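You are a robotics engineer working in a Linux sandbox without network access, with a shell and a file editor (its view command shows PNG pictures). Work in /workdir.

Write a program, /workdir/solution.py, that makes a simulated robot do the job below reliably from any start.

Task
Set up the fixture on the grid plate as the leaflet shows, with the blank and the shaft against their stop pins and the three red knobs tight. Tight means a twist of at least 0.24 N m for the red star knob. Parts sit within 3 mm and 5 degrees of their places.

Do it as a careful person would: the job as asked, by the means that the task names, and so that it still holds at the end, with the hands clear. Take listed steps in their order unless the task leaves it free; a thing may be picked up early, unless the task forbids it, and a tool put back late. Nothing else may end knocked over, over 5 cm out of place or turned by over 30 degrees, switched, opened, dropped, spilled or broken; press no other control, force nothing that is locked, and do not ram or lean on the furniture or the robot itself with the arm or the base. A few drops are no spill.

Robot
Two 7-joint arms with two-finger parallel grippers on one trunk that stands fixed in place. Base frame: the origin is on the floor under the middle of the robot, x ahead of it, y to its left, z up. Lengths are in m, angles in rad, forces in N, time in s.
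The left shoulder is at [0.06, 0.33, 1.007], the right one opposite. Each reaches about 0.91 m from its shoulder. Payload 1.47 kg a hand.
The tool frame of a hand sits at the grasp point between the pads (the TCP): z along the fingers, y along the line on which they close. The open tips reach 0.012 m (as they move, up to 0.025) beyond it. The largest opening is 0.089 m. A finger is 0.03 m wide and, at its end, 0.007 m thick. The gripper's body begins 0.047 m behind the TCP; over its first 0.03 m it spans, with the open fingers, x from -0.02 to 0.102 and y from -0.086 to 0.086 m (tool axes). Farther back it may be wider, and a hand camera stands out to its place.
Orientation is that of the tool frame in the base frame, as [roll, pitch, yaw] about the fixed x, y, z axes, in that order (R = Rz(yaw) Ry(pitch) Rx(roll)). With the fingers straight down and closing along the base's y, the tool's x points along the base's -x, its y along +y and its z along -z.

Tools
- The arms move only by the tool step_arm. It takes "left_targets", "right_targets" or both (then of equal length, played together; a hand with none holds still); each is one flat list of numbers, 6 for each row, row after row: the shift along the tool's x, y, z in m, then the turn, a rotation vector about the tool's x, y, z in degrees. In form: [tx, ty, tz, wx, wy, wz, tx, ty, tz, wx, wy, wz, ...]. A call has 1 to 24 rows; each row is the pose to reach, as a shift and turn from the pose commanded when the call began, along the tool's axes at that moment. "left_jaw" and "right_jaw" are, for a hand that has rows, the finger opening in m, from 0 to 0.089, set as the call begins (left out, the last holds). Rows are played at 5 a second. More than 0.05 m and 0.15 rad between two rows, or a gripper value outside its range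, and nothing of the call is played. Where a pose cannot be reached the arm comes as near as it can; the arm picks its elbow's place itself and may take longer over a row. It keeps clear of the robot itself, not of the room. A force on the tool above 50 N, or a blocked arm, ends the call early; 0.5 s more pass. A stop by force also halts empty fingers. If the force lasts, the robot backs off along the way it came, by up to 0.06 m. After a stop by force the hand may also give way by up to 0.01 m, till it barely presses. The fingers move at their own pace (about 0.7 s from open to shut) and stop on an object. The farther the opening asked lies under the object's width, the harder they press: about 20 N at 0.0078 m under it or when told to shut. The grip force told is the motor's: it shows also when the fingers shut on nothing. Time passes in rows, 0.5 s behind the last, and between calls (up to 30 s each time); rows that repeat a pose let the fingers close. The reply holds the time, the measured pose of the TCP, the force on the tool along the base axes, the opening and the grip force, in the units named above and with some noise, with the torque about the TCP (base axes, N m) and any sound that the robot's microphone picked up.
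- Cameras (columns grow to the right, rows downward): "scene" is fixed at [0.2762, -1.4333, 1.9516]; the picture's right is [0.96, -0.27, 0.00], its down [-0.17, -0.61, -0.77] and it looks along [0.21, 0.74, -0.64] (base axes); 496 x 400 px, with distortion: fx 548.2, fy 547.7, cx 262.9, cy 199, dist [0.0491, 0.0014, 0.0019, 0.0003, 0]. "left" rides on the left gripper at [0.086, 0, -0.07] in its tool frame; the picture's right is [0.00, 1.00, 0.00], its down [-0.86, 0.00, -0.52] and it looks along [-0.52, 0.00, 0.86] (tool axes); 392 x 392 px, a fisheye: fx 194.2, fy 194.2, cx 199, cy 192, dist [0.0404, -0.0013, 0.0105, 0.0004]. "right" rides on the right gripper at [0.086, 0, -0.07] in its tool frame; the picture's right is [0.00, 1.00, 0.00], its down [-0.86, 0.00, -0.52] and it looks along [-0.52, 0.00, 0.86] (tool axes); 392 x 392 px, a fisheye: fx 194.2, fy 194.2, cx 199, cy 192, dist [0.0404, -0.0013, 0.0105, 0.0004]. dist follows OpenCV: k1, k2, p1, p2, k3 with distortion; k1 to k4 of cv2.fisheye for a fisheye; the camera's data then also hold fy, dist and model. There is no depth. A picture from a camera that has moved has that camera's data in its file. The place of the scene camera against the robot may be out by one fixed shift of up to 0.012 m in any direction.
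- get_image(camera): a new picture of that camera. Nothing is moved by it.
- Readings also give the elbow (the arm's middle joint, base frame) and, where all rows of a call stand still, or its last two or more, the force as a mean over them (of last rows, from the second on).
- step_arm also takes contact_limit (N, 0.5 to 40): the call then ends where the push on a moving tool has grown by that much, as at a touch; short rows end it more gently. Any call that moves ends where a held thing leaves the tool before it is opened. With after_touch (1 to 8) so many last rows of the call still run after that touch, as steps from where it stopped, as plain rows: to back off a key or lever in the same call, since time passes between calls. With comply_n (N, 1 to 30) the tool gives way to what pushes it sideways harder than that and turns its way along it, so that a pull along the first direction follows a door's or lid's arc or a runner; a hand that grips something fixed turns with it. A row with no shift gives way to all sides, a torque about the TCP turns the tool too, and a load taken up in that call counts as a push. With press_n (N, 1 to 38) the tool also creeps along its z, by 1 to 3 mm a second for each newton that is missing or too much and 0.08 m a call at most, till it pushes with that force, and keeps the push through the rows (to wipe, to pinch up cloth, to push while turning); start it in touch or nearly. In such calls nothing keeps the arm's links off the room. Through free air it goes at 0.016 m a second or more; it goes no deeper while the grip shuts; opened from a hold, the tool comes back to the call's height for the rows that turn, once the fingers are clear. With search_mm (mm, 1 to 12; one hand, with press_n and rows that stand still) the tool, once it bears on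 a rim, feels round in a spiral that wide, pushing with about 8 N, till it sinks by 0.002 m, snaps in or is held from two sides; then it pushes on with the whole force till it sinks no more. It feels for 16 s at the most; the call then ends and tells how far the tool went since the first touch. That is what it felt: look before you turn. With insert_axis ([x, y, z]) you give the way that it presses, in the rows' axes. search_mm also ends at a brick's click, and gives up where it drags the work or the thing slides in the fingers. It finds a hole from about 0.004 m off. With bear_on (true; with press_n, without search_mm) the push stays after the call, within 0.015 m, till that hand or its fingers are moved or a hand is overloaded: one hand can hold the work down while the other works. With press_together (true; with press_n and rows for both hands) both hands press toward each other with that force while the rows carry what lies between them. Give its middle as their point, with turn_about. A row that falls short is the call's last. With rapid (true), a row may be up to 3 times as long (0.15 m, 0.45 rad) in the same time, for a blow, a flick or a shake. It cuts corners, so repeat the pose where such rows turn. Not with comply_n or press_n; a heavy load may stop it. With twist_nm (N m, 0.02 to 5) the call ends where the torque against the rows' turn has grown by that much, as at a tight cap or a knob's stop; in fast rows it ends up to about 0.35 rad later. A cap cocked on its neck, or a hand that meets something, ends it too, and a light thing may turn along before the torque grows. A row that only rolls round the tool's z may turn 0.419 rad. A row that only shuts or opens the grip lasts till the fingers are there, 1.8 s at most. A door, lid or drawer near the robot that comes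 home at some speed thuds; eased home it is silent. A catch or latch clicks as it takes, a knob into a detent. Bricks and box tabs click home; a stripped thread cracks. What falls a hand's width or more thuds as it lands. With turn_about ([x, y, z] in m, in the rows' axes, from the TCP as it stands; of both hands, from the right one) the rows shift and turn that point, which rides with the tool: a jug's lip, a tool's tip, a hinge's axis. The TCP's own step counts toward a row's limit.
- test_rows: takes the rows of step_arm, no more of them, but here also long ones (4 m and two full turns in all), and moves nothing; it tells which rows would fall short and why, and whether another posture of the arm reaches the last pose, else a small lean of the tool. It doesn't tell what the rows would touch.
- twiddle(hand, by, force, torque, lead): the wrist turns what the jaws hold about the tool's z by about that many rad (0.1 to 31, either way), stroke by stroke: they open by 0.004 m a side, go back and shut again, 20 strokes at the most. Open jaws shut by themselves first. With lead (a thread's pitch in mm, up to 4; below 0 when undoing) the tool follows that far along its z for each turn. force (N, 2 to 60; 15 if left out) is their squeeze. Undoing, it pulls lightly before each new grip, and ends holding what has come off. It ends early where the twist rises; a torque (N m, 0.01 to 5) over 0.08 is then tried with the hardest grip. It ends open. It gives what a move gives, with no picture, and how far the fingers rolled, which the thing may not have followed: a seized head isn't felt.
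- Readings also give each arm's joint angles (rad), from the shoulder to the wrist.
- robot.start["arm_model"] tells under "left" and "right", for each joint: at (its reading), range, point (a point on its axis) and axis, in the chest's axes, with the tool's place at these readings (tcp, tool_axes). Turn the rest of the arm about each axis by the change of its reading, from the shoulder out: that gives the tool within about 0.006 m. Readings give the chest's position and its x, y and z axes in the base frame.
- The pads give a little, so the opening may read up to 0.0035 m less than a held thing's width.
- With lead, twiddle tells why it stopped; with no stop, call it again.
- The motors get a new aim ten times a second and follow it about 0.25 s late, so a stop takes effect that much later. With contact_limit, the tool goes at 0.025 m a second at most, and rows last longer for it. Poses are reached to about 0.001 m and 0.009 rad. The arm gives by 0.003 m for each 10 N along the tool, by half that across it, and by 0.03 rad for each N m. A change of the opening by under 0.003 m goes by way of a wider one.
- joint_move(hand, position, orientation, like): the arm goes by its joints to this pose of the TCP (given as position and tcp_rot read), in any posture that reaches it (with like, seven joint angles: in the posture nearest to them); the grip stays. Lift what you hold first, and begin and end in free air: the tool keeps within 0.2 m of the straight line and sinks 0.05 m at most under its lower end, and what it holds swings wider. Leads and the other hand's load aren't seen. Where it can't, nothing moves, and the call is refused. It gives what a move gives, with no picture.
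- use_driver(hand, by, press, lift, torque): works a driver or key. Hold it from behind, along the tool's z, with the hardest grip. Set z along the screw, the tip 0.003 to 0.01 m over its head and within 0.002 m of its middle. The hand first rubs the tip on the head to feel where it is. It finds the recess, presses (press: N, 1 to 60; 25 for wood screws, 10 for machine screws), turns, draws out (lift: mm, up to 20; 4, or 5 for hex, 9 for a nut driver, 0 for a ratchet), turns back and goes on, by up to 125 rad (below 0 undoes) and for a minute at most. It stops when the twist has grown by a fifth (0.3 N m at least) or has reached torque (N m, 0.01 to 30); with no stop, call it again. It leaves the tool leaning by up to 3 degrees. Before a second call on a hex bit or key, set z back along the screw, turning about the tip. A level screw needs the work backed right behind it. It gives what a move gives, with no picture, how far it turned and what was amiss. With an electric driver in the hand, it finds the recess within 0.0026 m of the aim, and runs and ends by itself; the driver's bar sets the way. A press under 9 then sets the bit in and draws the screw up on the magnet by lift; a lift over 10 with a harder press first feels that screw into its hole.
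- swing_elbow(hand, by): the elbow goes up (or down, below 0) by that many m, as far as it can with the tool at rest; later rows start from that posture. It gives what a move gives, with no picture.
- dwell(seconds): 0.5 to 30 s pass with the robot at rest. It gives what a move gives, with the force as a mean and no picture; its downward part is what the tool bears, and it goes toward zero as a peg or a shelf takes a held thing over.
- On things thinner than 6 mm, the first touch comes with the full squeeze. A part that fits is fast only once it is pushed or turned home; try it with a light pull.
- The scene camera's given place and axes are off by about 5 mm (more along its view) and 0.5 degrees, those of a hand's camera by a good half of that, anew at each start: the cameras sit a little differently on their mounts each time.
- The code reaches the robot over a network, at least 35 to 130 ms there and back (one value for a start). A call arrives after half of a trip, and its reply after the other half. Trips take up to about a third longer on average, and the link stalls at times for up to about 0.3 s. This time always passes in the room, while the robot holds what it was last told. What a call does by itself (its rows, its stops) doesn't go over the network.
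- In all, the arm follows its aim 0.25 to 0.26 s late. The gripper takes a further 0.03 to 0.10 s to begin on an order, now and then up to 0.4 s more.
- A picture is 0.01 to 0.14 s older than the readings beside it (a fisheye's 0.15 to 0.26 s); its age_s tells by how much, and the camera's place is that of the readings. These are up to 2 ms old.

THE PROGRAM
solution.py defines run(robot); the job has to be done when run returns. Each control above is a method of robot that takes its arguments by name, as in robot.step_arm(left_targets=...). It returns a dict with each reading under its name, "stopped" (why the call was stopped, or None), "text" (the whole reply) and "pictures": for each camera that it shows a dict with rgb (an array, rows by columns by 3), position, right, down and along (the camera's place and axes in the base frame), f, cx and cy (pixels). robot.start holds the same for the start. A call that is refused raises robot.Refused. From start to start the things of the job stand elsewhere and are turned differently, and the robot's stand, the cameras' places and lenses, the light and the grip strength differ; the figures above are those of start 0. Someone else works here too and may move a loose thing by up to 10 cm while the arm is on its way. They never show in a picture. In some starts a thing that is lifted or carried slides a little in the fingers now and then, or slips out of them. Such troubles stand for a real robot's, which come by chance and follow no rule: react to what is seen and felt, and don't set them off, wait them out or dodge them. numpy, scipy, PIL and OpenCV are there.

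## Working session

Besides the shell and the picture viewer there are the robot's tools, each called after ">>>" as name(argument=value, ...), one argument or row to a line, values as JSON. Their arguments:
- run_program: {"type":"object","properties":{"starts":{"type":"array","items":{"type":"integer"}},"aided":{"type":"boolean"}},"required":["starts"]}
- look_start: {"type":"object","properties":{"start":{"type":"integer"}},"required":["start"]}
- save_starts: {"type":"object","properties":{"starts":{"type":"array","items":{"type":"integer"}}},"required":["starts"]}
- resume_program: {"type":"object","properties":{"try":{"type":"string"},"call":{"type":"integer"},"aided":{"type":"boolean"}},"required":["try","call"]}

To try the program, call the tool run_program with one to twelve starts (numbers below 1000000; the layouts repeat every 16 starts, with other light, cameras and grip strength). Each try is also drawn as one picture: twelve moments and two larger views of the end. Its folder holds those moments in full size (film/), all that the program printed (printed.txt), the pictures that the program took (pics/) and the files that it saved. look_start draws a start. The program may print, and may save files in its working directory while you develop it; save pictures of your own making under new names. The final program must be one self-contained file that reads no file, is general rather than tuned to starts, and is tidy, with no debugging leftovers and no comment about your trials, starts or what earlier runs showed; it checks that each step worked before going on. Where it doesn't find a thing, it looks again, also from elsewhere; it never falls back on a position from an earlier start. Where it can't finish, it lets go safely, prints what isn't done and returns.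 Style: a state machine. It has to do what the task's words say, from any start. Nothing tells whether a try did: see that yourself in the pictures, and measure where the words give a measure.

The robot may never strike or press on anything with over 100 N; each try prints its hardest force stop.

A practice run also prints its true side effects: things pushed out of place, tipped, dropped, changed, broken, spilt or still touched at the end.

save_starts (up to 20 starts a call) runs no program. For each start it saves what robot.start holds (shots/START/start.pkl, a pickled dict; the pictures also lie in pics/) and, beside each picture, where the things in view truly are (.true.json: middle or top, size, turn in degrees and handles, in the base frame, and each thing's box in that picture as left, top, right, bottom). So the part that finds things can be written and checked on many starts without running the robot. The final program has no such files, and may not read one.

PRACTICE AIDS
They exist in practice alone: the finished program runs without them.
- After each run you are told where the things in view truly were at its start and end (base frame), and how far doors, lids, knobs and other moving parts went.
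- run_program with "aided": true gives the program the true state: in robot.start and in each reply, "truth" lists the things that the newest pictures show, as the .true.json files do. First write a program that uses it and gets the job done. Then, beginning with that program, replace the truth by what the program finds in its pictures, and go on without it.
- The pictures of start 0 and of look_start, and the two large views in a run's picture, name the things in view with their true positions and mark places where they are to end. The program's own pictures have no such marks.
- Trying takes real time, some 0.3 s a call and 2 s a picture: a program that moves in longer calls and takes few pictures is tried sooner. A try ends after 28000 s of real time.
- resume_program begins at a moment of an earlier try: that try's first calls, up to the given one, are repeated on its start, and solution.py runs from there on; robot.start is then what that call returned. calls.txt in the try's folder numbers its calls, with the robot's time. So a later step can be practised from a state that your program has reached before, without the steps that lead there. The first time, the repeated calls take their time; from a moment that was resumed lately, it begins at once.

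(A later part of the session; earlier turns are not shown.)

```bash
cd /workdir && cat src/f_plan.py
```

```text
# ---------------------------------------------------------------- choosing grasps

WRIST_BACK, WRIST_OFFSET = 0.247, 0.076
EASY_REACH, FULL_REACH = 0.604, 0.642
FINGER_HALF_WIDTH = 0.015
JAW_GAP, STRADDLE = 0.005, 0.006
HOVER = 0.050
AMPLE_ROOM = 0.008
SWEEP_STEP = 7.5
TILTS = (0, 8, 15, 20, 25, 30, 35, 40, 45)
STEEP, ROLLING_TILT = 50, 66

# For each kind: the hand's headings on it, the width between the fingers, and the heights on
# the part for the fingers' lowest corner, best first.
GRIPS = {PAD: ((0,), 0.024, (0.002,)),
         PIN: ((0,), 0.016, (0.006, 0.014)),
         POST: ((0,), 0.018, (0.018, 0.028)),
         VEE: ((0,), 0.076, (0.004, 0.010)),
         BLANK: ((0,), 0.056, (0.008, 0.014)),
         SHAFT: ((0,), 0.030, (0.006,)),
         STRAP: ((0, 180), 0.024, (0.002,)),
         KNOB: ((0,), 0.035, (0.005,))}


@functools.lru_cache(maxsize=None)
def hand_points(opening):
    """Points on the surface of the gripper and the wrist, in the tool frame."""
    half, tip, wide = opening / 2, tip_depth(opening), FINGER_HALF_WIDTH
    parts = []
    for back in (0.0, 0.004, *np.arange(0.007, tip + 0.047, 0.004)):
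        outer = half + np.interp(back, [0.0069, 0.007, 0.041, 0.045, 0.057, 0.065],
                                 [0.007, 0.0125, 0.0125, 0.018, 0.032, 0.042])
        parts += [grid((-wide, wide), (y,), (tip - back,), 0.004) for y in (half, outer)]
        parts += [grid((x,), (half, outer), (tip - back,), 0.004) for x in (-wide, wide)]
    span = max(half + 0.042, 0.060)
    parts += [grid((-0.020, 0.020), (0, span), (-0.047,), 0.005),
              grid((0.020, 0.102), (0, 0.050), (-0.047,), 0.008),
              grid((-0.020,), (0, span), (-0.077, -0.047), 0.006),
              grid((-0.042,), (0, 0.050), (-0.100, -0.077), 0.007),
              grid((-0.055, -0.020), (0, 0.020), (-0.077,), 0.007),
              grid((-0.055,), (0, 0.020), (-0.100, -0.077), 0.007),
              grid((-0.062,), (0, 0.060), (-0.170, -0.100), 0.007),
              grid((-0.060,), (0, 0.110), (-0.300, -0.180), 0.015)]
    points = np.vstack(parts)
    return np.vstack([points, points * [1, -1, 1]])


def crowding(tool, opening, things):
    """0 where the gripper has ample room, rising to infinity where it would touch one of the things."""
    points = tool(hand_points(round(opening, 3)))
    room = AMPLE_ROOM
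    for thing in things:
        near = points[points[:, 2] < thing.top + room]
        if len(near) and room >= 0.0005:
            room = min(room, thing.gap(near, 5 if thing.kind in FLOORS else 1).min())
    return np.inf if room < 0.0005 else 4 * (1 - room / AMPLE_ROOM) ** 2


def stretch(arm, tool):
    """The distance from shoulder to wrist that a pose of the tool needs."""
    flange = tool.inv()(arm.shoulder) + [0, 0, WRIST_BACK]
    return np.hypot(flange[2], np.hypot(*flange[:2]) - WRIST_OFFSET)


def bearing(arm, point):
    dx, dy, _ = point - arm.shoulder
    return np.degrees(np.arctan2(dy, dx))


def strain(arm, tool):
    """0 for a pose that the arm takes with ease, rising to infinity for one it cannot take.

    A steep hand has to point well across the arm, or the wrist would pass its dead point.
    Poses near one where the fingers have met something before cost more.
    """
    heading, tilt, _ = lean_of(tool.R)
    length = max(stretch(arm, tool), stretch(arm, tool.shifted(0.08 * UP)))
    swing = abs(heading - bearing(arm, tool.p))
    if length > FULL_REACH or swing > 135 or tilt > STEEP and not 40 < swing < 100:
        return np.inf
    snags = sum(np.linalg.norm(tool.p - snag.p) < 0.015 and angle_between(tool, snag) < 25 for snag in arm.snags)
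    return 3 * (max(length - EASY_REACH, 0) / (FULL_REACH - EASY_REACH)) ** 2 + (swing / 120) ** 2 + 6 * snags


def within_reach(arm, tool, reach=FULL_REACH):
    """The pose, drawn back toward the shoulder as far as the arm needs."""
    back = unit((arm.shoulder - tool.p) * [1, 1, 0])
    while stretch(arm, tool) > reach:
        tool = tool.shifted(0.002 * back)
    return tool


class Grasp:
    """A way to hold a kind: the tool's pose in the part's frame, set by the fingers' lowest corner."""

    def __init__(self, kind, heading, tilt, corner, width, gap=JAW_GAP):
        self.kind, self.tilt, self.width = kind, tilt, width
        self.open, self.loose = min(width + 2 * gap, 0.089), width + JAW_GAP
        R = lean(heading, tilt)
        self.tool = Pose(yawed(heading) @ corner - R @ [-FINGER_HALF_WIDTH, 0, tip_depth(width)], R)

    def cost(self, arm, pose, opening, things, limit=np.inf):
        """How awkward it is to hold the part at a pose and to have the fingers open there."""
        tool = pose * self.tool
        cost = strain(arm, tool)
        if cost < limit:
            cost += max(crowding(tool, width, things) for width in (self.width, opening))
        return cost

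    def best_stance(self, arm, pose, opening, things):
        """Of the poses that look the same as this one, the best for the hand: (cost, pose)."""
        best = (np.inf, pose)
        for yaw in np.arange(0, 360, self.kind.period or 10):
            stance = pose * flat(0, 0, 0, yaw)
            cost = self.cost(arm, stance, opening, things, best[0])
            if cost < best[0]:
                best = (cost, stance)
        return best

    def sweep(self, arm, seat, things):
        """The knob's poses, clockwise, through which the hand can turn it in one stroke."""
        middle = bearing(arm, seat.p)
        stances = [flat(*seat.p, middle + yaw) for yaw in SWEEP_STEP * np.arange(11, -12, -1)]
        free = [strain(arm, s * self.tool) + crowding(s * self.tool, self.open, things) < np.inf for s in stances]
        runs = [[s for s, _ in run] for ok, run in itertools.groupby(zip(stances, free), lambda pair: pair[1]) if ok]
        return max(runs, key=len, default=[])


def setback(tilt):
    """How far behind a part's middle the fingers' lowest corner goes."""
    return max(FINGER_HALF_WIDTH * (1 - tilt / 45), 0.005)


def grasps(kind):
    """The ways to hold an upright part for fitting it, each with a cost for how good a hold it is."""
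    headings, width, heights = GRIPS[kind]
    for heading, tilt, (rank, height) in itertools.product(headings, TILTS, enumerate(heights)):
        yield 0.4 * rank + 0.5 * (tilt / 45) ** 2, Grasp(kind, heading, tilt, [-setback(tilt), 0, height], width)


def closing_on(kind, heading, tilt, corner, gap):
    """The grasp of fingers that close on whatever of a part lies between them, or None if it is no sound hold."""
    x, y, z = (kind.points @ yawed(heading) - corner).T
    along, up = lean(0, tilt)[[0, 2], 0]
    across, back = x * along + z * up, z * along - x * up
    inside = np.min([across, 2 * FINGER_HALF_WIDTH - across, back], 0)
    between, firm = y[inside > 0], y[inside > 0.002]
    if len(firm) and 0.009 < np.ptp(between) < min(np.ptp(firm) + 0.001, 0.080):
        middle = (between.min() + between.max()) / 2
        return Grasp(kind, heading, tilt, corner + middle * Y, np.ptp(between), gap)


@functools.lru_cache(maxsize=None)
def makeshift_grasps(kind):
    """The ways to take hold of a part wherever it has come to lie, cheapest first: (cost, Grasp)."""
    heights = np.r_[kind.middle - np.array([0.010, 0.005]), kind.high[2] - np.array([0.011, 0.008, 0.005])]
    heights = np.unique(np.maximum(heights, 0.0015).round(4))
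    options = []
    for heading, tilt, (rank, height), shift, gap in itertools.product(
            np.arange(0, kind.period or 90, 90), (0, 15, 25, 35, 45, 55), enumerate(heights),
            (0, -0.004, 0.004, -0.008, 0.008, -0.018, 0.018), (JAW_GAP, 0.003)):
        grasp = closing_on(kind, heading, tilt, np.array([shift - setback(tilt), 0, height]), gap)
        if grasp and (kind.period or abs(shift) < 0.01):
            options.append((0.8 * rank + 0.5 * (tilt / 45) ** 2 + 100 * abs(shift) + 10 * grasp.width
                            + (gap < JAW_GAP), grasp))
    return sorted(options, key=lambda option: option[0])


@functools.lru_cache(maxsize=None)
def rolling_grasp(kind):
    """The steep grasp with which the hand can roll a fallen part forward by a quarter turn."""
    R = lean(0, ROLLING_TILT)
    x, _, z = kind.middle * UP + R @ [-FINGER_HALF_WIDTH, 0, 0.008]
    x = min(x, kind.high[0] - 0.0015 - 2 * FINGER_HALF_WIDTH * R[0, 0])
    return closing_on(kind, 0, ROLLING_TILT, np.array([x, 0, max(z, 0.002)]), JAW_GAP)


class Move:
    """A plan to bring a thing somewhere: the arm, the grasp, and the part's pose at both ends."""

    def __init__(self, cost=np.inf, arm=None, grasp=None, thing=None, start=None, end=None, pick_cost=np.inf):
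        self.cost, self.pick_cost = cost, pick_cost
        self.arm, self.grasp, self.thing, self.start, self.end = arm, grasp, thing, start, end


def plan_fitting(arms, sources, place, things):
    """The best Move that brings one of the upright things to the place."""
    best = Move()
    for arm, (cost, grasp) in itertools.product(arms, grasps(sources[0].kind)):
        if cost >= best.cost:
            continue
        if grasp.kind is KNOB:
            sweep = grasp.sweep(arm, place, things)
            place_cost, end = (20 / len(sweep), sweep[0]) if len(sweep) > 8 else (np.inf, None)
        else:
            place_cost, end = grasp.best_stance(arm, place, grasp.loose, [t for t in things if t not in sources])
        for thing in sources:
            if cost + place_cost < best.cost:
                pick_cost, start = grasp.best_stance(arm, thing.pose, grasp.open, [t for t in things if t is not thing])
                if cost + place_cost + pick_cost < best.cost:
                    best = Move(cost + place_cost + pick_cost, arm, grasp, thing, start, end, pick_cost)
    return best


def plan_squaring(arms, place, things):
    """The best Move, without a lift, that closes the fingers on one end of a strap at its place."""
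    best = Move()
    for arm, heading, tilt, corner in itertools.product(arms, (0, 180), (0, 8, 15), (-0.048, -0.045, 0.015, 0.018)):
        grasp = Grasp(STRAP, heading, tilt, [corner, 0, 0.002], GRIPS[STRAP][1], gap=0.011)
        cost = tilt / 15 + grasp.cost(arm, place, grasp.open, things)
        if cost < best.cost:
            best = Move(cost, arm, grasp)
    return best


def resting_places(kind, R, spots, things):
    """Poses in which a part, turned by R and then any way round, would rest on one of the spots: (cost, pose)."""
    points = kind.points @ R.T
    rest = Pose(-np.r_[(R @ (kind.middle * UP))[:2], points[:, 2].min()], R)
    places = []
    for (rank, spot), yaw in itertools.product(enumerate(spots), range(0, 360, 15)):
        pose = flat(*spot, yaw) * rest
        room = min(thing.gap(pose(kind.points[::3])).min() for thing in things if thing.kind is not BENCH)
        if room > 0.008:
            places.append((0.2 * rank + max(1 - room / 0.025, 0), pose))
    return places


def best_place(arm, grasp, places, things):
    """Of places with a cost of their own, the best to set a held part down at: (cost, pose)."""
    best = (np.inf, None)
    for cost, pose in places:
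        if cost < best[0]:
            cost += grasp.cost(arm, pose, grasp.loose, things, best[0] - cost)
        if cost < best[0]:
            best = (cost, pose)
    return best


def plan_shift(arms, thing, options, places, things):
    """The best Move that takes a thing, by one of the grasps, to one of the places."""
    best, places = Move(), sorted(places, key=lambda place: place[0])
    for (cost, grasp), arm in itertools.product(options, arms):
        if not places or cost + places[0][0] >= best.cost:
            break
        pick_cost, start = grasp.best_stance(arm, thing.pose, grasp.open, things)
        if cost + pick_cost + places[0][0] < best.cost:
            place_cost, end = best_place(arm, grasp, places, things)
            if cost + pick_cost + place_cost < best.cost:
                best = Move(cost + pick_cost + place_cost, arm, grasp, thing, start, end, pick_cost)
    return best


def plan_roll(arms, thing, spots, things):
    """The best Move that rolls a fallen thing a quarter turn nearer to upright."""
    places = resting_places(thing.kind, turn(np.pi / 2 * Y), spots, things)
    return plan_shift(arms, thing, [(0.0, rolling_grasp(thing.kind))], places, things)


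def plan_fetch(arms, thing, places, things):
    """The best Move that takes a thing to where it can be dealt with: a fallen one to where it can be rolled."""
    if thing.kind is not thing.kind.upright:
        roll = rolling_grasp(thing.kind)
        places = [(cost + min(8, *(roll.cost(arm, pose, roll.open, things) for arm in arms)), pose)
                  for cost, pose in places]
    return plan_shift(arms, thing, makeshift_grasps(thing.kind), places, things)


def drag_shifts(arms, thing, things):
    """The shifts of a hand pressing on a thing that give it more room or bring it nearer: (cost, shift)."""
    kind, points, across = thing.kind, thing.pose(thing.kind.points[::3]), thing.pose.R[:, 1]
    rolls = kind is SHAFT or (kind.period and not kind.upright.period)
    walls = [other for other in things if other.top > points[:, 2].min() + 0.003]

    def room(shift):
        return min(wall.gap(points + shift).min() for wall in walls)

    def awkwardness(shift):
        distance = min(np.linalg.norm((thing.centre + shift - arm.shoulder)[:2]) for arm in arms)
        return 6 * max(1 - room(shift) / 0.025, 0) + 60 * max(distance - 0.70, 0)

    def floors_under(shift):
        return [other for other in things
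                if other not in walls and other.gap((thing.centre * [1, 1, 0] + shift)[None])[0] < 0]

    for heading, length in itertools.product(range(0, 360, 15), (0.028, 0.042, 0.060)):
        shift = length * yawed(heading) @ X
        rolled = shift @ across / 2 if rolls else 0.0
        moved = shift - rolled * across
        gain = awkwardness(0) - awkwardness(moved)
        tightest = min(room(share * moved) for share in np.linspace(0, 1, 7))
        if abs(rolled) < 0.015 and gain > 0.3 and tightest > min(room(0), 0.002) - 0.0015:
            yield max(6 - gain, 0) + 20 * length + 2 * (floors_under(moved) != floors_under(0)), shift


def presses(kind):
    """The ways to set the fingertips, a little apart, on top of a part, cheapest first: (cost, Grasp)."""
    options = []
    for heading, tilt, along, aside in itertools.product(
            range(0, 360, 30), (0, 15, 30, 45), (0, -0.6, 0.6), (0, -0.006, 0.006)):
        spot = np.array([along * kind.high[0], aside, kind.high[2] - 0.001]) @ yawed(heading)
        grasp = Grasp(kind, heading, tilt, spot - FINGER_HALF_WIDTH * (tilt == 0) * X, STRADDLE, gap=0)
        options.append((tilt / 45 + 2 * abs(along) + 250 * abs(aside) + 3 * np.sin(np.radians(heading)) ** 2, grasp))
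    return sorted(options, key=lambda option: option[0])


def plan_drag(arms, thing, things):
    """The best Move that slides or rolls a thing, under pressing fingertips, to where it can be grasped."""
    places = sorted(((cost, thing.pose.shifted(shift)) for cost, shift in drag_shifts(arms, thing, things)),
                    key=lambda place: place[0])
    best = Move()
    for (cost, grasp), arm in itertools.product(presses(thing.kind), arms):
        if not places or cost + places[0][0] >= best.cost:
            break
        cost += grasp.cost(arm, thing.pose, STRADDLE, things)
        if cost + places[0][0] < best.cost:
            place_cost, end = best_place(arm, grasp, places, things)
            if cost + place_cost < best.cost:
                best = Move(cost + place_cost, arm, grasp, thing, thing.pose, end)
    return best
```

```bash
cd /workdir && sed -n 1,420p src/g_job.py
```

```text
# ---------------------------------------------------------------- the job

class Step:
    """One line of the leaflet: a kind of part and its place in the plate's frame."""

    def __init__(self, kind, place):
        self.kind, self.place = kind, place
        self.thing, self.tries, self.tight_rounds = None, 0, 0
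        self.overtravel = SNUG * (2 if kind is SHAFT else 1)

    def is_done(self):
        return self.thing is not None and (self.kind is not KNOB or self.tight_rounds > 0)

    def __str__(self):
        row, column = np.round(self.place.p[:2] / PITCH).astype(int)
        return f'the {self.kind.name} at row {row}, column {column}'


SHAFT_LEVEL = 0.0182
STEPS = ([(PAD, Pose(hole(ij))) for ij in PAD_HOLES] + [(PIN, Pose(hole(ij))) for ij in PIN_HOLES]
         + [(POST, Pose(hole(ij))) for ij in POST_HOLES] + [(VEE, Pose(hole((i, -1)))) for i in (1, -1)]
         + [(SHAFT, flat(0.012, -PITCH, SHAFT_LEVEL)), (BLANK, flat(0.002, 0.084, PAD.high[2]))]
         + [(STRAP, flat(*hole(ij, CLAMP_LEVEL), yaw)) for ij, yaw in zip(STUDS, (180, 90, 0))]
         + [(KNOB, Pose(hole(ij, CLAMP_LEVEL + STRAP.high[2]))) for ij in STUDS])
# No finger fits between the seated shaft and its stud, so the shaft is let go on the vees' far flank.
SHAFT_RELEASE = np.array([-0.005, 0.0055, 0.0055])
HEADROOM, BERTH, LOWEST_CARRY = 0.016, 0.014, 0.045
FREE_STEP, LADEN_STEP = 0.04, 0.016
# The work is pushed this far past the place where it would just touch its pins, which have some play.
SNUG = np.array([0.00055, 0.00055, 0.0])
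THREAD, LEAD = 0.009, 0.00125
TIGHT, FIRM = 0.26, 0.31
SURE, LIKELY = 0.78, 0.62
TRIES_PER_STEP = 20

# How far a part may be off its place in the plate's frame, from and to, and turned by how many degrees.
TOLERANCES = {BLANK: ((-0.0003, -0.0004, -0.003), (0.0022, 0.0022, 0.002), 2.0),
              SHAFT: ((-0.0005, -0.002, -0.002), (0.0020, 0.002, 0.002), 2.0),
              STRAP: ((-0.0024, -0.0024, -0.004), (0.0024, 0.0024, 0.003), 3.0),
              KNOB: ((-0.003, -0.003, -0.003), (0.003, 0.003, THREAD + 0.003), 8.0)}
PEG_TOLERANCE = ((-0.003, -0.003, -0.004), (0.003, 0.003, 0.004), 8.0)

# Where the hands look from: offset from the plate's middle, heading and tilt.
PLATE_LOOKS = {'right': [((-0.04, -0.02, 0.16), 20, 30), ((-0.06, 0.0, 0.14), -40, 10),
                         ((-0.06, -0.02, 0.14), 80, 10), ((-0.02, -0.02, 0.14), 20, 45)],
               'left': [((-0.04, 0.05, 0.16), -25, 30), ((-0.07, 0.07, 0.14), 30, 15),
                        ((-0.07, 0.07, 0.14), -85, 15), ((-0.02, 0.05, 0.14), -25, 45)]}
RACK_LOOKS = [((-0.08, 0.34, 0.16), 0, 28), ((-0.16, 0.30, 0.13), 0, 30),
              ((-0.12, 0.44, 0.16), 10, 25), ((-0.10, 0.22, 0.16), -10, 25)]
BENCH_LOOKS = [((-0.20, -0.26, 0.15), 0, 28), ((-0.18, -0.40, 0.15), 0, 28),
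               ((0.02, -0.36, 0.15), -10, 30), ((0.0, -0.24, 0.15), 10, 30)]
# From the plate's middle: where the bench is searched, and where a part may be set down for a new grip.
SEARCH_AREAS = [(x, y, 0.0) for x in (-0.10, 0.10) for y in np.arange(-0.5, 0.55, 0.2)]
SPOTS = [(-0.160, y, -PLATE_THICKNESS) for y in (0.0, 0.06, -0.06, 0.12)] + [
    (x, y, -PLATE_THICKNESS) for x in (-0.11, -0.02) for y in (-0.26, -0.36)]


class Job:
    """The state machine. Each state is a method that returns the next one; any Trouble leads to `recover`."""

    def __init__(self, robot):
        self.robot = robot
        self.arms = {name: Arm(robot, name) for name in ('right', 'left')}
        self.steps = [Step(*step) for step in STEPS]
        self.step = self.steps[0]
        self.furniture, self.stock, self.trail, self.phantoms, self.doubts = [], [], [], [], []
        self.plate = self.cradle = self.busy = self.move = self.held = self.stray = self.arrival = None
        self.calibrated = self.unsettled = False

    def run(self):
        state = self.unfold
        while state:
            print('==', state.__name__, self.step)  #D
            self.robot.tag = f'{state.__name__} {self.step.kind.name}'  #D
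            try:
                state = state()
            except (Trouble, self.robot.Refused) as trouble:
                print(f'Trouble with {self.step}: {trouble}.')
                str(trouble) == 'drop' or builtins.print(int(self.robot.last['t']), state.__name__, self.step.kind.name[-5:], str(trouble)[:40])  #D
                self.step.tries += 1
                state = self.recover if self.step.tries <= TRIES_PER_STEP else self.give_up

    # ---- what is where

    def things(self):
        return self.furniture + self.stock + [step.thing for step in self.steps if step.thing]

    def place(self, step):
        return self.plate * step.place

    def spots(self):
        return self.plate(SPOTS)

    def free_places(self, kind, things):
        """Where a part may be set down as it lies, with a cost for each."""
        if kind is SHAFT and self.cradle:
            return [(0.0, self.cradle * flat(0, 0, CRADLE_LEVEL, yaw)) for yaw in (0, 180)]
        return resting_places(kind, np.eye(3), self.spots(), things)

    def offset(self, step, thing):
        """How far a thing is from the step's place, along the plate's axes."""
        return (thing.pose.p - self.place(step).p) @ self.plate.R

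    def is_in_place(self, step, thing):
        """A part that has been found in place before gets a little more leeway, for the pictures' scatter."""
        low, high, degrees = TOLERANCES.get(step.kind, PEG_TOLERANCE)
        low, high = np.array([low, high]) + [[-0.0004], [0.0004]] * np.array(step.thing is not None)
        offset, kind = self.offset(step, thing), thing.kind
        turned = wrap(thing.pose.yaw - self.place(step).yaw, kind.period) if kind.period else 0.0
        tilt = abs(np.degrees(thing.pose.R[2, 0])) if kind is SHAFT else thing.pose.tilt
        print('offset', kind.name, offset * 1000, round(turned, 1), round(tilt, 1))  #D
        return (kind is step.kind and np.all((low <= offset) & (offset <= high))
                and abs(turned) <= degrees and tilt <= degrees + 2)

    def is_only_turned(self, step, thing):
        return self.is_in_place(step, Thing(step.kind, Pose(thing.pose.p, self.place(step).R)))

    def mate(self, step, kind):
        """The step that puts a kind of part on the same stud."""
        return next(other for other in self.steps
                    if other.kind is kind and np.allclose(other.place.p[:2], step.place.p[:2]))

    def holds(self):
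        return self.held is not None and abs(self.move.arm.opening - self.move.grasp.width) < 0.004

    def expect_hold(self):
        if not self.holds():
            raise Trouble('the fingers do not hold it')

    # ---- getting about

    def bulk(self, opening):
        """Points on the hand and on what it holds, in the tool frame."""
        points = hand_points(round(opening, 3))
        return np.vstack([points, self.held(self.move.grasp.kind.points)]) if self.held else points

    def clear_level(self, *poses):
        """The height of the tool at which hand and load, turned as in any of the poses, pass over everything."""
        tallest = max([self.plate.p[2] + STUD_HEIGHT] + [thing.top for thing in self.things()])
        return tallest + HEADROOM + max(-(self.bulk(0.03) @ pose.R.T)[:, 2].min() for pose in poses)

    def carrying_level(self, pose):
        """The height of the tool at which hand and load pass over what stands near a pose."""
        points = pose(self.bulk(self.move.grasp.width))
        tops = np.full(len(points), self.furniture[0].top + LOWEST_CARRY)
        for thing in self.things():
            near = thing.gap(points + np.outer(thing.centre[2] - points[:, 2], UP)) < BERTH
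            tops[near] = np.maximum(tops[near], thing.top + HEADROOM)
        return pose.p[2] + (tops - points[:, 2]).max()

    def route(self, arm, goal):
        """The way to over the goal. A steep hand rights itself before it turns, and a load is kept low."""
        level = self.clear_level(arm.pose, goal)
        ends = []
        for pose in (arm.pose, goal):
            pose = within_reach(arm, pose.shifted(max(level - pose.p[2], 0) * UP))
            heading, tilt, _ = lean_of(pose.R)
            ends.append([pose, within_reach(arm, Pose(pose.p, lean(heading, 25)))] if tilt > STEEP else [pose])
        if not self.held:
            return ends[0][int(arm.pose.p[2] > level - 0.003):] + ends[1][::-1]
        poses = [arm.pose] + arm.path(ends[0][1:] + ends[1][::-1], 0.012)
        rows = np.arange(len(poses))
        ramps = 0.010 * np.maximum(np.abs(rows[:, None] - rows) - 1, 0)
        levels = np.max([self.carrying_level(pose) for pose in poses] - ramps, axis=1)
        levels[0] = max(levels[0], arm.pose.p[2])
        return [within_reach(arm, Pose((*pose.p[:2], z), pose.R)) for pose, z in zip(poses, levels)]

    def park(self, arm):
        arm.go(*self.route(arm, arm.home), arm.home, rest=0, tolerance=0.05)
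        with contextlib.suppress(self.robot.Refused):
            arm.unfold()

    def travel(self, arm, goal, jaw=None):
        """Takes a hand to the goal, with the other hand parked."""
        if self.busy not in (None, arm):
            self.park(self.busy)
        self.busy = arm
        route, step = self.route(arm, goal), LADEN_STEP if self.held else FREE_STEP
        stopped = arm.follow(route, step, jaw, rest=3)
        if arm.is_wound():
            print('WOUND', arm.read('joint angles'))  #D
            self.park(arm)
        if stopped or not arm.is_at(route[-1], 0.004):
            arm.go(*self.route(arm, goal), step=step, jaw=jaw, rest=3)
        if not arm.is_at(goal, 0.004):
            arm.go(goal, step=0.02, rest=3)

    def look_from(self, arm, offset, heading, tilt):
        self.travel(arm, Pose(self.plate.p + offset, lean(heading, tilt)), jaw=0.089)
        return arm.look()

    def look_round(self, point):
        """Pictures of a spot from four sides."""
        arm = min(self.arms.values(), key=lambda a: np.linalg.norm(point - a.shoulder) - 0.06 * (a is self.busy))
        heading = bearing(arm, point)
        R = lean(heading, 12 if np.linalg.norm((point - arm.shoulder)[:2]) < 0.70 else 30)
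        views = []
        for ahead, aside in ((-0.05, -0.08), (-0.12, 0), (-0.05, 0.08), (0, 0)):
            x, y, _ = point + yawed(heading) @ [ahead, aside, 0]
            tool = Pose((min(x, self.plate.p[0] + PLATE_HALF[0]), y, self.clear_level(Pose(R=R))), R)
            self.travel(arm, within_reach(arm, tool, EASY_REACH), jaw=0.089)
            views.append(arm.look())
        return views

    def glimpse_plate(self):
        """The plate's rough pose: from the scene camera, or else from a hand passing high over the bench."""
        plate = None if self.step.tries else spot_plate(View(self.robot.start['pictures']['scene']))
        arm = self.busy = self.arms['right']
        for y in (-0.30, -0.10, 0.10):
            if plate is None:
                arm.go(Pose((0.60, y, arm.home.p[2]), lean(0, 25)), rest=3)
                plate = spot_plate(arm.look())
        if plate is None:
            raise Trouble('the grid plate is not to be seen')
        return plate

    def observe(self, step):
        """The step's part as pictures from all round show it at its place, or None."""
        place = self.place(step)
        pose, support = fit(step.kind, place, self.look_round(place.p), ALL_BUT_ROLL, (5, 4, 2.5, 1.5, 1.5))
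        print('sits', round(support, 2))  #D
        self.robot.compare(Thing(step.kind, pose))  #D
        return Thing(step.kind, pose) if support > 0.35 else None

    def descend(self, arm, tool):
        """Lowers the open fingers round a part and shuts them."""
        if arm.follow([tool], step=0.01, contact_limit=5):
            arm.snags.append(tool)
            raise Trouble('the fingers met something on the way down')
        arm.trim(tool)
        arm.grip(0)

    def rise(self, arm):
        arm.go(arm.pose.shifted(HOVER * UP), step=0.02, rest=3)

    # ---- states: getting to know the bench

    def unfold(self):
        for arm in self.arms.values():
            arm.unfold()
        return self.find_plate

    def find_plate(self):
        """Finds the plate, and with its pattern of holes the true places of the hand cameras."""
        self.plate = self.glimpse_plate()
        views = {name: [self.look_from(arm, *look) for look in PLATE_LOOKS[name]] for name, arm in self.arms.items()}
        rough = spot_plate(views['right'][0]) or spot_plate(views['left'][0]) or self.plate
        self.plate, mounts, misfit = calibrate(views, rough, {name: arm.mount for name, arm in self.arms.items()})
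        print('plate', self.plate.p, self.plate.yaw, misfit)  #D
        if misfit > 0.5:
            raise Trouble('the grid plate does not match its pictures')
        for name, mount in mounts.items():
            self.arms[name].mount = mount
        foot = self.plate.shifted(-PLATE_THICKNESS * UP)
        self.furniture = [Thing(BENCH, foot), Thing(PLATE, foot)]
        self.furniture += [Thing(PLATE_CLAMP, foot * flat(0, side * 0.1555, 0)) for side in (-1, 1)]
        self.furniture += [Thing(STUD, self.plate * Pose(hole(ij))) for ij in STUDS]
        self.calibrated = True
        return self.survey_bench

    def survey_bench(self):
        """Finds the loose parts beside the plate."""
        views = [self.look_from(self.arms['right'], *look) for look in BENCH_LOOKS]
        low, high = self.plate([(-0.24, -0.62, 0), (0.28, -0.07, 0)])
        self.stock = [thing for thing in self.stock if thing.kind.upright.pegs or thing is self.stray]
        for kind in (BLANK, SHAFT, KNOB, STRAP):
            wanted = (sum(step.kind is kind and not step.thing for step in self.steps)
                      - sum(thing.kind.upright is kind for thing in self.stock))
            for merit, thing in seek(kind, views, low, high, self.things(), fallen=False)[:wanted] if wanted else []:
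                print('found', kind.name, thing.pose.p, thing.pose.yaw, merit)  #D
                if merit > LIKELY:
                    self.stock.append(thing)
                    if kind is SHAFT and self.cradle is None:
                        self.cradle = flat(*thing.pose.p[:2], self.furniture[0].top, thing.pose.yaw)
                        self.furniture.append(Thing(CRADLE, self.cradle))
        return self.choose

    def survey_rack(self):
        """Finds the rack, and with it the parts in its slots. Each new try adds a picture from elsewhere."""
        views = [self.look_from(self.arms['left'], *look) for look in RACK_LOOKS[:2 + self.step.tries]]
        low, high = self.plate([(-0.27, 0.13, 0), (0.18, 0.63, 0)])
        fits = [fit(RACK, pose, views) for _, pose in hunt(RACK, self.furniture[0].top, views, low, high, 3)]
        rack, support = max(fits, key=lambda fitted: fitted[1], default=(None, 0.0))
        print('rack', rack and (rack.p, rack.yaw), support)  #D
        if support < 0.5:
            raise Trouble('the rack is not to be seen')
        rack = flat(*rack.p, wrap(rack.yaw, 180))
        self.furniture.append(Thing(RACK, rack))
        self.stock += [Thing(kind, rack * flat(*xy, RACK_THICKNESS)) for kind, xy in RACK_SLOTS]
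        return self.choose

    def search(self):
        """Looks for the step's part: first where it was last, then ever farther over the bench."""
        step, place = self.step, self.place(self.step)
        near = self.trail[-1] if self.trail else place.p
        areas = sorted(self.plate(SEARCH_AREAS), key=lambda area: np.linalg.norm(area - near))
        best, searched = (LIKELY, None), []
        for count, area in enumerate(self.trail[::-1] + areas, 1):
            if any(np.linalg.norm((area - other)[:2]) < 0.05 for other in searched):
                continue
            searched.append(area)
            views = self.look_round(area)
            likely = [Thing(step.kind, place)] if np.linalg.norm((area - place.p)[:2]) < 0.1 else []
            for merit, thing in seek(step.kind, views, area - 0.13, area + 0.13, self.things(), likely)[:2]:
                print('maybe', thing.centre, round(merit, 2), np.round(thing.note, 2))  #D
                if merit < LIKELY - 0.1 or best[0] > SURE:
                    break
                spot = thing.centre
                close = views if np.linalg.norm((spot - area)[:2]) < 0.04 else self.look_round(spot)
                for merit, thing in seek(step.kind, close, spot - 0.02, spot + 0.02, self.things(), [thing])[:1]:
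                    print('close', [(round(m, 2), ([t.kind.upright] + t.kind.upright.fallen).index(t.kind), round(t.pose.tilt)) for m, t in seek.rated[:6]], np.round(thing.note, 2))  #D
                    merit -= 0.1 * sum(np.linalg.norm(thing.centre - phantom) < 0.01 for phantom in self.phantoms)
                    best = max(best, (merit, thing), key=lambda rated: rated[0])
            if best[0] > SURE - 0.07 * (count == len(self.trail)):
                break
        thing = best[1]
        if thing is None:
            step.tries += TRIES_PER_STEP // 3
            raise Trouble('it is nowhere to be seen')
        print('FOUND', thing.kind.name, ([step.kind] + step.kind.fallen).index(thing.kind), thing.centre, round(thing.pose.yaw), round(thing.pose.tilt), round(best[0], 2))  #D
        self.robot.compare(thing)  #D
        self.trail = [thing.centre]
        if self.is_in_place(step, thing):
            return self.run_down if step.kind is KNOB else self.accept
        self.stray = thing
        self.stock.append(thing)
        return self.survey_bench if step.tries % 4 == 3 and not step.kind.pegs else self.choose

    # ---- states: moving a part

    def choose(self):
        self.move = None
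        if not any(thing.kind is RACK for thing in self.furniture):
            return self.survey_rack
        step = next((step for step in self.steps if not step.thing), None)
        if step is None:
            return self.choose_knob
        if self.unsettled and not self.stray and step.kind in (STRAP, KNOB):
            return self.check_loose_parts
        self.step = step
        return self.plan if any(thing.kind.upright is step.kind for thing in self.stock) else self.search

    def plan(self):
        """Chooses the next move: to the part's place if that can be done, or else one that prepares it."""
        self.step.tries += 1
        if self.step.tries > TRIES_PER_STEP:
            return self.give_up
        kind, place, things, arms = self.step.kind, self.place(self.step), self.things(), self.arms.values()
        sources = [self.stray] if self.stray else [thing for thing in self.stock if thing.kind is kind]
        others = [thing for thing in things if thing is not sources[0]]
        upright, level = sources[0].kind is kind, sources[0].pose.tilt < 8
        move, self.arrival = Move(), {BLANK: self.lay_blank, SHAFT: self.lay_shaft, STRAP: self.slip_on,
                                      KNOB: self.screw_on}.get(kind, self.insert)
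        if upright and level:
            release = place.shifted(self.plate.R @ SHAFT_RELEASE) if kind is SHAFT else place
            move = plan_fitting(arms, sources, release, things)
            for other in self.steps:
                if move.cost > 4 and kind.pegs and other.kind is kind and other is not self.step and not other.thing:
                    first = plan_fitting(arms, sources, self.place(other), things)
                    first.cost += 1.5 + plan_fitting(arms, [Thing(kind, self.place(other))], place, things).cost
                    move = min(move, first, key=lambda m: m.cost)
        elif level:
            move, self.arrival = plan_roll(arms, sources[0], self.spots(), others), self.set_down
        if move.pick_cost > (3.5 if upright else 1.5):
            fetch = plan_fetch(arms, sources[0], self.free_places(sources[0].kind, others), others)
            if fetch.cost + 0.5 < move.cost:
                move, self.arrival = fetch, self.set_down
        if move.cost > 14:
            drag = plan_drag(arms, sources[0], others)
            if drag.cost + 10 < move.cost:
                move, self.arrival = drag, self.drag
        if move.cost == np.inf:
            self.stock.remove(sources[0])
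            self.stray, self.trail = None, [sources[0].centre]
            self.phantoms.append(sources[0].centre)
            raise Trouble('there is no way to take hold of it')
        self.move = move
        print('plan', round(move.cost, 2), self.arrival.__name__, move.arm.name, np.round(lean_of((move.start * move.grasp.tool).R)), np.round(lean_of((move.end * move.grasp.tool).R)), round(move.grasp.width, 4), move.start.p, move.end.p)  #D
        return self.approach

    def approach(self):
        """Hovers over the part and makes sure that it is still there."""
        move, arm, kind = self.move, self.move.arm, self.move.thing.kind
        hover = (move.start * move.grasp.tool).shifted(HOVER * UP)
        wide = min(move.grasp.open + 0.02, 0.089)
        self.travel(arm, hover, wide if crowding(hover, wide, self.things()) < 1 else move.grasp.open)
        view = arm.look()
        pose, support = fit(kind, move.start, [view], floor=move.start.p[2] if kind.pegs else -np.inf)
        merit, shift = 0.6 * support + 0.4 * likeness(kind, pose, [view]), np.linalg.norm(pose.p - move.start.p)
        print('refit', (pose.p - move.start.p) * 1000, round(pose.yaw - move.start.yaw, 1), round(support, 2), round(merit, 2))  #D
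        is_stray, self.stray = move.thing is self.stray, None
        self.stock.remove(move.thing)
        self.trail = [move.thing.centre]
        if not is_stray and (support < 0.4 or merit < 0.55 or shift > 0.004):
            self.move = None
            return self.search
        if not is_stray and not kind.pegs:
            move.start = pose
        return self.drag if self.arrival == self.drag else self.pick

    def drag(self):
        """Sets the fingertips on a part that they cannot get round, and slides it to where they can."""
        move, arm = self.move, self.move.arm
        tool = move.start * move.grasp.tool
        arm.go(tool.shifted(0.035 * UP), jaw=move.grasp.width)
        arm.follow([tool.shifted(-0.008 * UP)], step=0.005, contact_limit=3)
        print('touch', (arm.pose.p - tool.p) * 1000)  #D
        if abs(arm.pose.p[2] - tool.p[2]) > 0.006:
            arm.snags.append(tool)
            raise Trouble('the fingers did not come down on it')
        arm.wipe(move.end.p - move.start.p, 7)
        arm.feel(HOVER * UP, 15, 0.005)
        self.move, self.trail = None, [move.end(move.thing.kind.middle * UP)]
        return self.search

    def pick(self):
        move, arm = self.move, self.move.arm
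        tool = move.start * move.grasp.tool
```

```bash
cd /workdir && sed -n 418,775p src/g_job.py
```

```text
    def pick(self):
        move, arm = self.move, self.move.arm
        tool = move.start * move.grasp.tool
        arm.go(tool.shifted(0.035 * UP), jaw=move.grasp.open)
        self.descend(arm, tool)
        print('width', arm.opening, (arm.pose.p - tool.p) * 1000)  #D
        if not -0.0025 < arm.opening - move.grasp.width < 0.004:
            self.phantoms.append(move.thing.centre)
            raise Trouble('the fingers did not close on it')
        meant = move.grasp.tool.inv()
        self.held = meant.shifted(((arm.pose.inv() * move.start).p - meant.p) * [1, 0, 1])
        if (self.arrival == self.lay_blank and np.linalg.norm(move.start.p - move.end.p) < 0.008
                and angle_between(move.start, move.end) < 8):
            return self.lay_blank
        arm.go(arm.pose.shifted(0.02 * UP), step=0.008, rest=0)
        self.expect_hold()
        return self.carry

    def carry(self):
        move, arm = self.move, self.move.arm
        tool = move.end * self.held.inv()
        self.travel(arm, tool.shifted((self.carrying_level(tool) - tool.p[2]) * UP))
        self.expect_hold()
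        self.trail.append(move.end.p)
        self.robot.in_hand(self)  #D
        return self.arrival

    def lower(self, tool, height):
        """Brings the held part down to a height over a pose of the tool. True if it met something before."""
        arm = self.move.arm
        if arm.follow([tool.shifted(height * UP)], step=0.005, contact_limit=5):
            return True
        arm.trim(tool.shifted(height * UP))
        return False

    def sink(self, entry):
        """Lowers the held part into or over its mate, which it meets `entry` above its place."""
        arm, tool = self.move.arm, self.move.end * self.held.inv()
        if not self.lower(tool, entry + 0.002):
            arm.feel(-(entry + 0.004) * UP, 7)
        print('sink', (arm.pose.p - tool.p) * 1000)  #D
        if arm.pose.p[2] - tool.p[2] > 0.006:
            arm.search(10, 4)
            print('searched', (arm.pose.p - tool.p) * 1000)  #D
        self.expect_hold()
        if arm.pose.p[2] - tool.p[2] > 0.006:
            raise Trouble('it does not go home')

    def insert(self):
        self.sink(PEG_LENGTH)
        return self.release

    def slip_on(self):
        self.sink(STUD_HEIGHT - CLAMP_LEVEL)
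        return self.release

    def lay_blank(self):
        """Lowers the blank to just over its pads, slides it up to the pins and sets it down."""
        arm, tool = self.move.arm, self.move.end * self.held.inv()
        x, y, _ = self.plate.R.T
        clear = tool.shifted(-0.002 * x - 0.003 * y)
        arm.go(Pose((*clear.p[:2], arm.pose.p[2]), clear.R))
        if arm.pose.p[2] - tool.p[2] > 0.006 and not self.lower(clear, 0.030):
            arm.feel((tool.p[2] + 0.002 - arm.pose.p[2]) * UP, 4)
        if arm.pose.p[2] - tool.p[2] > 0.010:
            raise Trouble('it met something on the way down')
        for way in (y, x):
            arm.creep(tool.p + self.plate.R @ self.step.overtravel, way)
        print('blank', (arm.pose.p - tool.p) * 1000)  #D
        arm.feel(-0.006 * UP, 4, 0.001)
        print('blank', (arm.pose.p - tool.p) * 1000)  #D
        self.expect_hold()
        return self.release

    def lay_shaft(self):
        arm, tool = self.move.arm, self.move.end * self.held.inv()
        self.lower(tool, 0.045)
        arm.feel((tool.p[2] - 0.003 - arm.pose.p[2]) * UP, 4)
        print('down', (arm.pose.p - tool.p) * 1000)  #D
        self.expect_hold()
        if arm.pose.p[2] - tool.p[2] > 0.005:
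            raise Trouble('it met something on the way down')
        self.held = None
        arm.grip(self.move.grasp.width + 0.004)
        arm.go(arm.pose.shifted(0.06 * UP), step=0.005)
        return self.push_shaft

    def push_shaft(self):
        """Pushes the shaft along its vees up to the stop pin, with the shut fingers."""
        arm, ahead = self.arms['right'], self.plate.R[:, 0]
        R = lean(self.plate.yaw, 25)
        end = self.place(self.step)([SHAFT.low[0] + self.step.overtravel[0], 0, SHAFT.middle])
        touch = Pose(end - R @ [FINGER_HALF_WIDTH, 0, tip_depth(0)], R)
        start = touch.shifted(-0.016 * ahead)
        self.travel(arm, start.shifted(0.06 * UP), jaw=0)
        if arm.feel(-0.06 * UP, 4, 0.01):
            raise Trouble('there is no room behind it')
        arm.creep(touch.p, ahead)
        print('push', (arm.pose.p - touch.p) * 1000)  #D
        arm.go(start, start.shifted(0.06 * UP), rest=3)
        return self.check

    def set_down(self):
        """Sets the held part down on the bench, to take it anew."""
        arm, tool = self.move.arm, self.move.end * self.held.inv()
        if not self.lower(tool, 0.004):
            arm.feel(-0.007 * UP, 2.5, 0.001)
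        print('down', (arm.pose.p - tool.p) * 1000)  #D
        self.held = None
        arm.grip(self.move.grasp.loose)
        self.rise(arm)
        self.move = None
        return self.search

    def release(self):
        self.held = None
        self.move.arm.grip(self.move.grasp.loose)
        self.rise(self.move.arm)
        return self.check_peg if self.step.kind.pegs else self.check

    def check_peg(self):
        """Looks whether the pegged part stands where it was put, which may be a halfway place."""
        kind, move, self.move = self.step.kind, self.move, None
        pose, support = fit(kind, move.end, [move.arm.look()], floor=self.plate.p[2])
        print('placed', (pose.p - move.end.p) * 1000, round(support, 2))  #D
        if support < 0.4 or np.linalg.norm(pose.p - move.end.p) > 0.003:
            raise Trouble('it does not stand where it was put')
        if np.linalg.norm(move.end.p - self.place(self.step).p) < 0.001:
            return self.accept
        self.stock.append(Thing(kind, move.end))
        return self.choose

    def check(self):
        """Looks whether the work or a strap sits in its place, and goes on to right a small miss."""
        step, place, self.move = self.step, self.place(self.step), None
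        thing = self.observe(step)
        if thing and self.is_in_place(step, thing):
            return self.accept
        step.tries += 1
        if thing and step.tries < TRIES_PER_STEP:
            miss = SNUG - self.offset(step, thing)
            if np.abs(miss).max() < 0.004:
                step.overtravel = np.clip(step.overtravel + 0.6 * miss, 0, 4.5 * SNUG)
            pushed = Thing(step.kind, thing.pose.shifted(miss[0] * self.plate.R[:, 0]))
            if step.kind is SHAFT and miss[0] > 0 and self.is_in_place(step, pushed):
                return self.push_shaft
            if step.kind is STRAP and self.is_only_turned(step, thing):
                return self.square
        raise Trouble('it does not sit in its place')

    def accept(self):
        self.step.thing = Thing(self.step.kind, self.place(self.step))
        self.trail, self.phantoms = [], []
        self.unsettled |= all(bool(step.thing) == (step.kind is not KNOB) for step in self.steps)
        for arm in self.arms.values():
            arm.snags = []
        return self.choose

    def check_loose_parts(self):
        """The work or a strap that no knob holds yet may have been nudged since it was put in place."""
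        clamped = [self.mate(step, STRAP) for step in self.steps if step.kind is KNOB and step.thing]
        for step in self.steps:
            loose = step not in clamped if step.kind is STRAP else step.kind in (SHAFT, BLANK) and not clamped
            if step.thing and loose:
                thing = self.observe(step)
                if not (thing and self.is_in_place(step, thing)):
                    self.step, step.thing, self.trail = step, None, [self.place(step).p]
                    return self.check
        self.unsettled = False
        return self.choose

    def square(self):
        """Turns a strap that sits askew on its stud back into line, by closing the fingers on one of its ends."""
        step, place, knob = self.step, self.place(self.step), self.mate(self.step, KNOB)
        self.move = plan_squaring(self.arms.values(), place, [t for t in self.things() if t is not step.thing])
        if self.move.grasp is None:
            raise Trouble('there is no room to set it straight')
        arm, tool = self.move.arm, place * self.move.grasp.tool
        print('square', arm.name, lean_of(tool.R), self.move.grasp.tool.p, self.move.cost)  #D
        self.travel(arm, tool.shifted(HOVER * UP), jaw=self.move.grasp.open)
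        self.descend(arm, tool)
        arm.grip(self.move.grasp.open)
        self.rise(arm)
        if knob.thing:
            self.step = knob
            return self.run_down
        return self.check

    # ---- states: the knobs

    def stroke(self, arm, tool, sweep, height):
        """Turns the gripped knob through the sweep, down along its thread. True once it has seated."""
        rows = [(stance * tool).shifted((height - LEAD * SWEEP_STEP * k / 360) * UP) for k, stance in enumerate(sweep)]
        stopped = arm.play(rows[1:] + rows[-1:], origin=rows[0], twist_nm=0.15)
        print('stroke', stopped)  #D
        return bool(stopped)

    def knob_grasp(self):
        """The arm, grasp and sweep for turning the step's knob on its stud."""
        arm, things = self.arms['right'], [thing for thing in self.things() if thing is not self.step.thing]
        options = [(cost, grasp, grasp.sweep(arm, self.place(self.step), things)) for cost, grasp in grasps(KNOB)]
        _, grasp, sweep = min(options, key=lambda option: option[0] + 20 / (len(option[2]) + 0.1))
        if len(sweep) < 6:
            raise Trouble('there is no room to turn it')
        return arm, grasp, sweep

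    def screw_on(self):
        """Sets the knob on its stud, starts it on the thread, and tries with a light pull that it has caught."""
        arm, tool = self.move.arm, self.held.inv()
        sweep = self.move.grasp.sweep(arm, self.place(self.step), self.things())
        for _ in range(2):
            if not self.lower(sweep[0] * tool, THREAD + 0.003) and not arm.feel(-0.008 * UP, 4, 0.001):
                raise Trouble('it did not meet its stud')
            height = (arm.pose * self.held).p[2] - sweep[0].p[2]
            print('down', height, len(sweep))  #D
            self.stroke(arm, tool, sweep, height)
            self.expect_hold()
            before = arm.pose
            arm.feel(0.003 * UP, 5, 0.001)
            caught = arm.pose.p[2] - before.p[2] < 0.0015
            print('pull', caught, (arm.pose.p - before.p) * 1000, arm.force)  #D
            if caught:
                self.held = None
                arm.grip(self.move.grasp.open + 0.002)
                self.rise(arm)
                return self.run_down
            arm.go(arm.pose.shifted(0.010 * UP))
        raise Trouble('it does not catch the thread')

    def run_down(self):
        """Turns the knob, stroke by stroke, till it seats on the strap."""
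        arm, grasp, sweep = self.knob_grasp()
        self.move = Move(0.0, arm, grasp)
        drop = LEAD * SWEEP_STEP * (len(sweep) - 1) / 360
        back = [(stance * grasp.tool).shifted(drop * UP) for stance in sweep[::-1]]
        self.travel(arm, back[-1].shifted(HOVER * UP), jaw=grasp.open + 0.002)
        self.descend(arm, back[-1])
        for count in range(int(1.5 * THREAD / drop)):
            if abs(arm.opening - grasp.width) > 0.004:
                raise Trouble('the fingers did not close on it')
            seated = self.stroke(arm, grasp.tool, sweep, drop)
            arm.grip(grasp.open + 0.002)
            if seated:
                print('turns', (count + 1) * drop / LEAD)  #D
                self.rise(arm)
                return self.accept
            arm.play(back[1:] + back[-1:], origin=back[0].shifted(-drop * UP))
            if not arm.is_at(back[-1], 0.002):
                arm.trim(back[-1])
            arm.grip(0)
        raise Trouble('it does not seat')

    def loosen(self):
        """Eases the knob over the step's strap by one stroke."""
        strap, self.step = self.step, self.mate(self.step, KNOB)
        self.step.tight_rounds = 0
        arm, grasp, sweep = self.knob_grasp()
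        self.move = Move(0.0, arm, grasp)
        rows = [stance * grasp.tool for stance in sweep[::-1]]
        self.travel(arm, rows[0].shifted(HOVER * UP), jaw=grasp.open + 0.002)
        self.descend(arm, rows[0])
        arm.play(rows[1:] + rows[-1:], origin=rows[0])
        arm.grip(grasp.open + 0.002)
        self.rise(arm)
        self.step = strap
        return self.square

    def choose_knob(self):
        """Goes round the knobs twice, since tightening one clamp can ease another."""
        self.step = min((step for step in self.steps if step.kind is KNOB), key=lambda step: step.tight_rounds)
        return self.tighten if self.step.tight_rounds < 2 else self.inspect

    def tighten(self):
        """Turns the seated knob on degree by degree, till the wrist feels a firm twist."""
        step, (arm, grasp, sweep) = self.step, self.knob_grasp()
        self.move = Move(0.0, arm, grasp)
        tool = sweep[max(len(sweep) // 2 - 5, 0)] * grasp.tool
        self.travel(arm, tool.shifted(HOVER * UP), jaw=grasp.open + 0.002)
        self.descend(arm, tool)
        twists, held = [0.0], 0.0
        while len(twists) < min(80, SWEEP_STEP * (len(sweep) - 1)) and held < FIRM:
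            twists.append(arm.nudge(-1.0, self.place(step).p))
            held = max(held, min(twists[-2:]))
        step.held = getattr(step, 'held', []) + [round(float(held), 2)]  #D
        print('twists', np.round(twists, 2).tolist(), arm.read('grasp_force'))  #D
        arm.grip(grasp.open + 0.002)
        self.rise(arm)
        if held < TIGHT:
            step.thing, step.tight_rounds, self.trail = None, 0, [self.place(step).p]
            raise Trouble('it is not tight')
        step.tight_rounds += 1
        return self.choose

    # ---- states: when something has gone wrong, and the end

    def recover(self):
        """Gets the hand clear. A part still in it is set down for a new grip; any other is looked for."""
        if not self.calibrated:
            return self.unfold
        arm, move = self.busy, self.move
        self.unsettled = True
        if self.holds() and not arm.feel(0.025 * UP, 12, 0.005):
            things = self.things()
            R = np.eye(3) if move.end.tilt < 45 else turn(np.pi / 2 * Y)
            places = self.free_places(move.grasp.kind, things) if move.end.tilt < 45 else resting_places(
                move.grasp.kind, R, self.spots(), things)
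            _, end = best_place(arm, move.grasp, places, things)
            if end:
                move.end, self.arrival = end, self.set_down
                return self.carry
        if self.held:
            self.trail.append((arm.pose * self.held).p)
        self.held = self.move = None
        if move and move.arm is arm:
            arm.grip(max(arm.opening, move.grasp.loose))
        arm.feel(max(self.clear_level(arm.pose) - arm.pose.p[2], 0) * UP, 15, 0.01)
        if arm.is_wound():
            self.park(arm)
        return self.search if self.trail and not self.stray and not self.step.thing else self.choose

    def inspect(self):
        """A last look at the straps and the work. A strap that has turned under its knob is set straight."""
        self.doubts = []
        for step in self.steps[::-1]:
            if step.kind in (SHAFT, BLANK, STRAP):
                thing = self.observe(step)
                if thing and self.is_in_place(step, thing):
                    continue
                step.tries += 4
                if thing and step.kind is STRAP and self.is_only_turned(step, thing) and step.tries < TRIES_PER_STEP:
                    self.step = step
                    return self.loosen
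                self.doubts.append(step)
        return self.finish

    def give_up(self):
        """Lowers a part that is still held till it rests on something, and lets go."""
        arm = self.busy
        with contextlib.suppress(Trouble, self.robot.Refused):
            if self.holds():
                arm.feel((self.furniture[0].top - arm.pose.p[2]) * UP, 4, 0.005)
            if self.move:
                self.held = None
                arm.grip(max(arm.opening, self.move.grasp.loose))
                self.rise(arm)
        return self.finish

    def finish(self):
        with contextlib.suppress(Trouble, self.robot.Refused):
            if self.busy and self.plate:
                self.park(self.busy)
        left = [str(step) for step in self.steps if not step.is_done() or step in self.doubts]
        print('Not done: ' + '; '.join(left) + '.' if left else 'The fixture is set up and the knobs are tight.')
        builtins.print('left', len(left), left[:2], 'twists', [getattr(s, 'held', 0) for s in self.steps if s.kind is KNOB])  #D


def run(robot):
    Job(robot).run()
```

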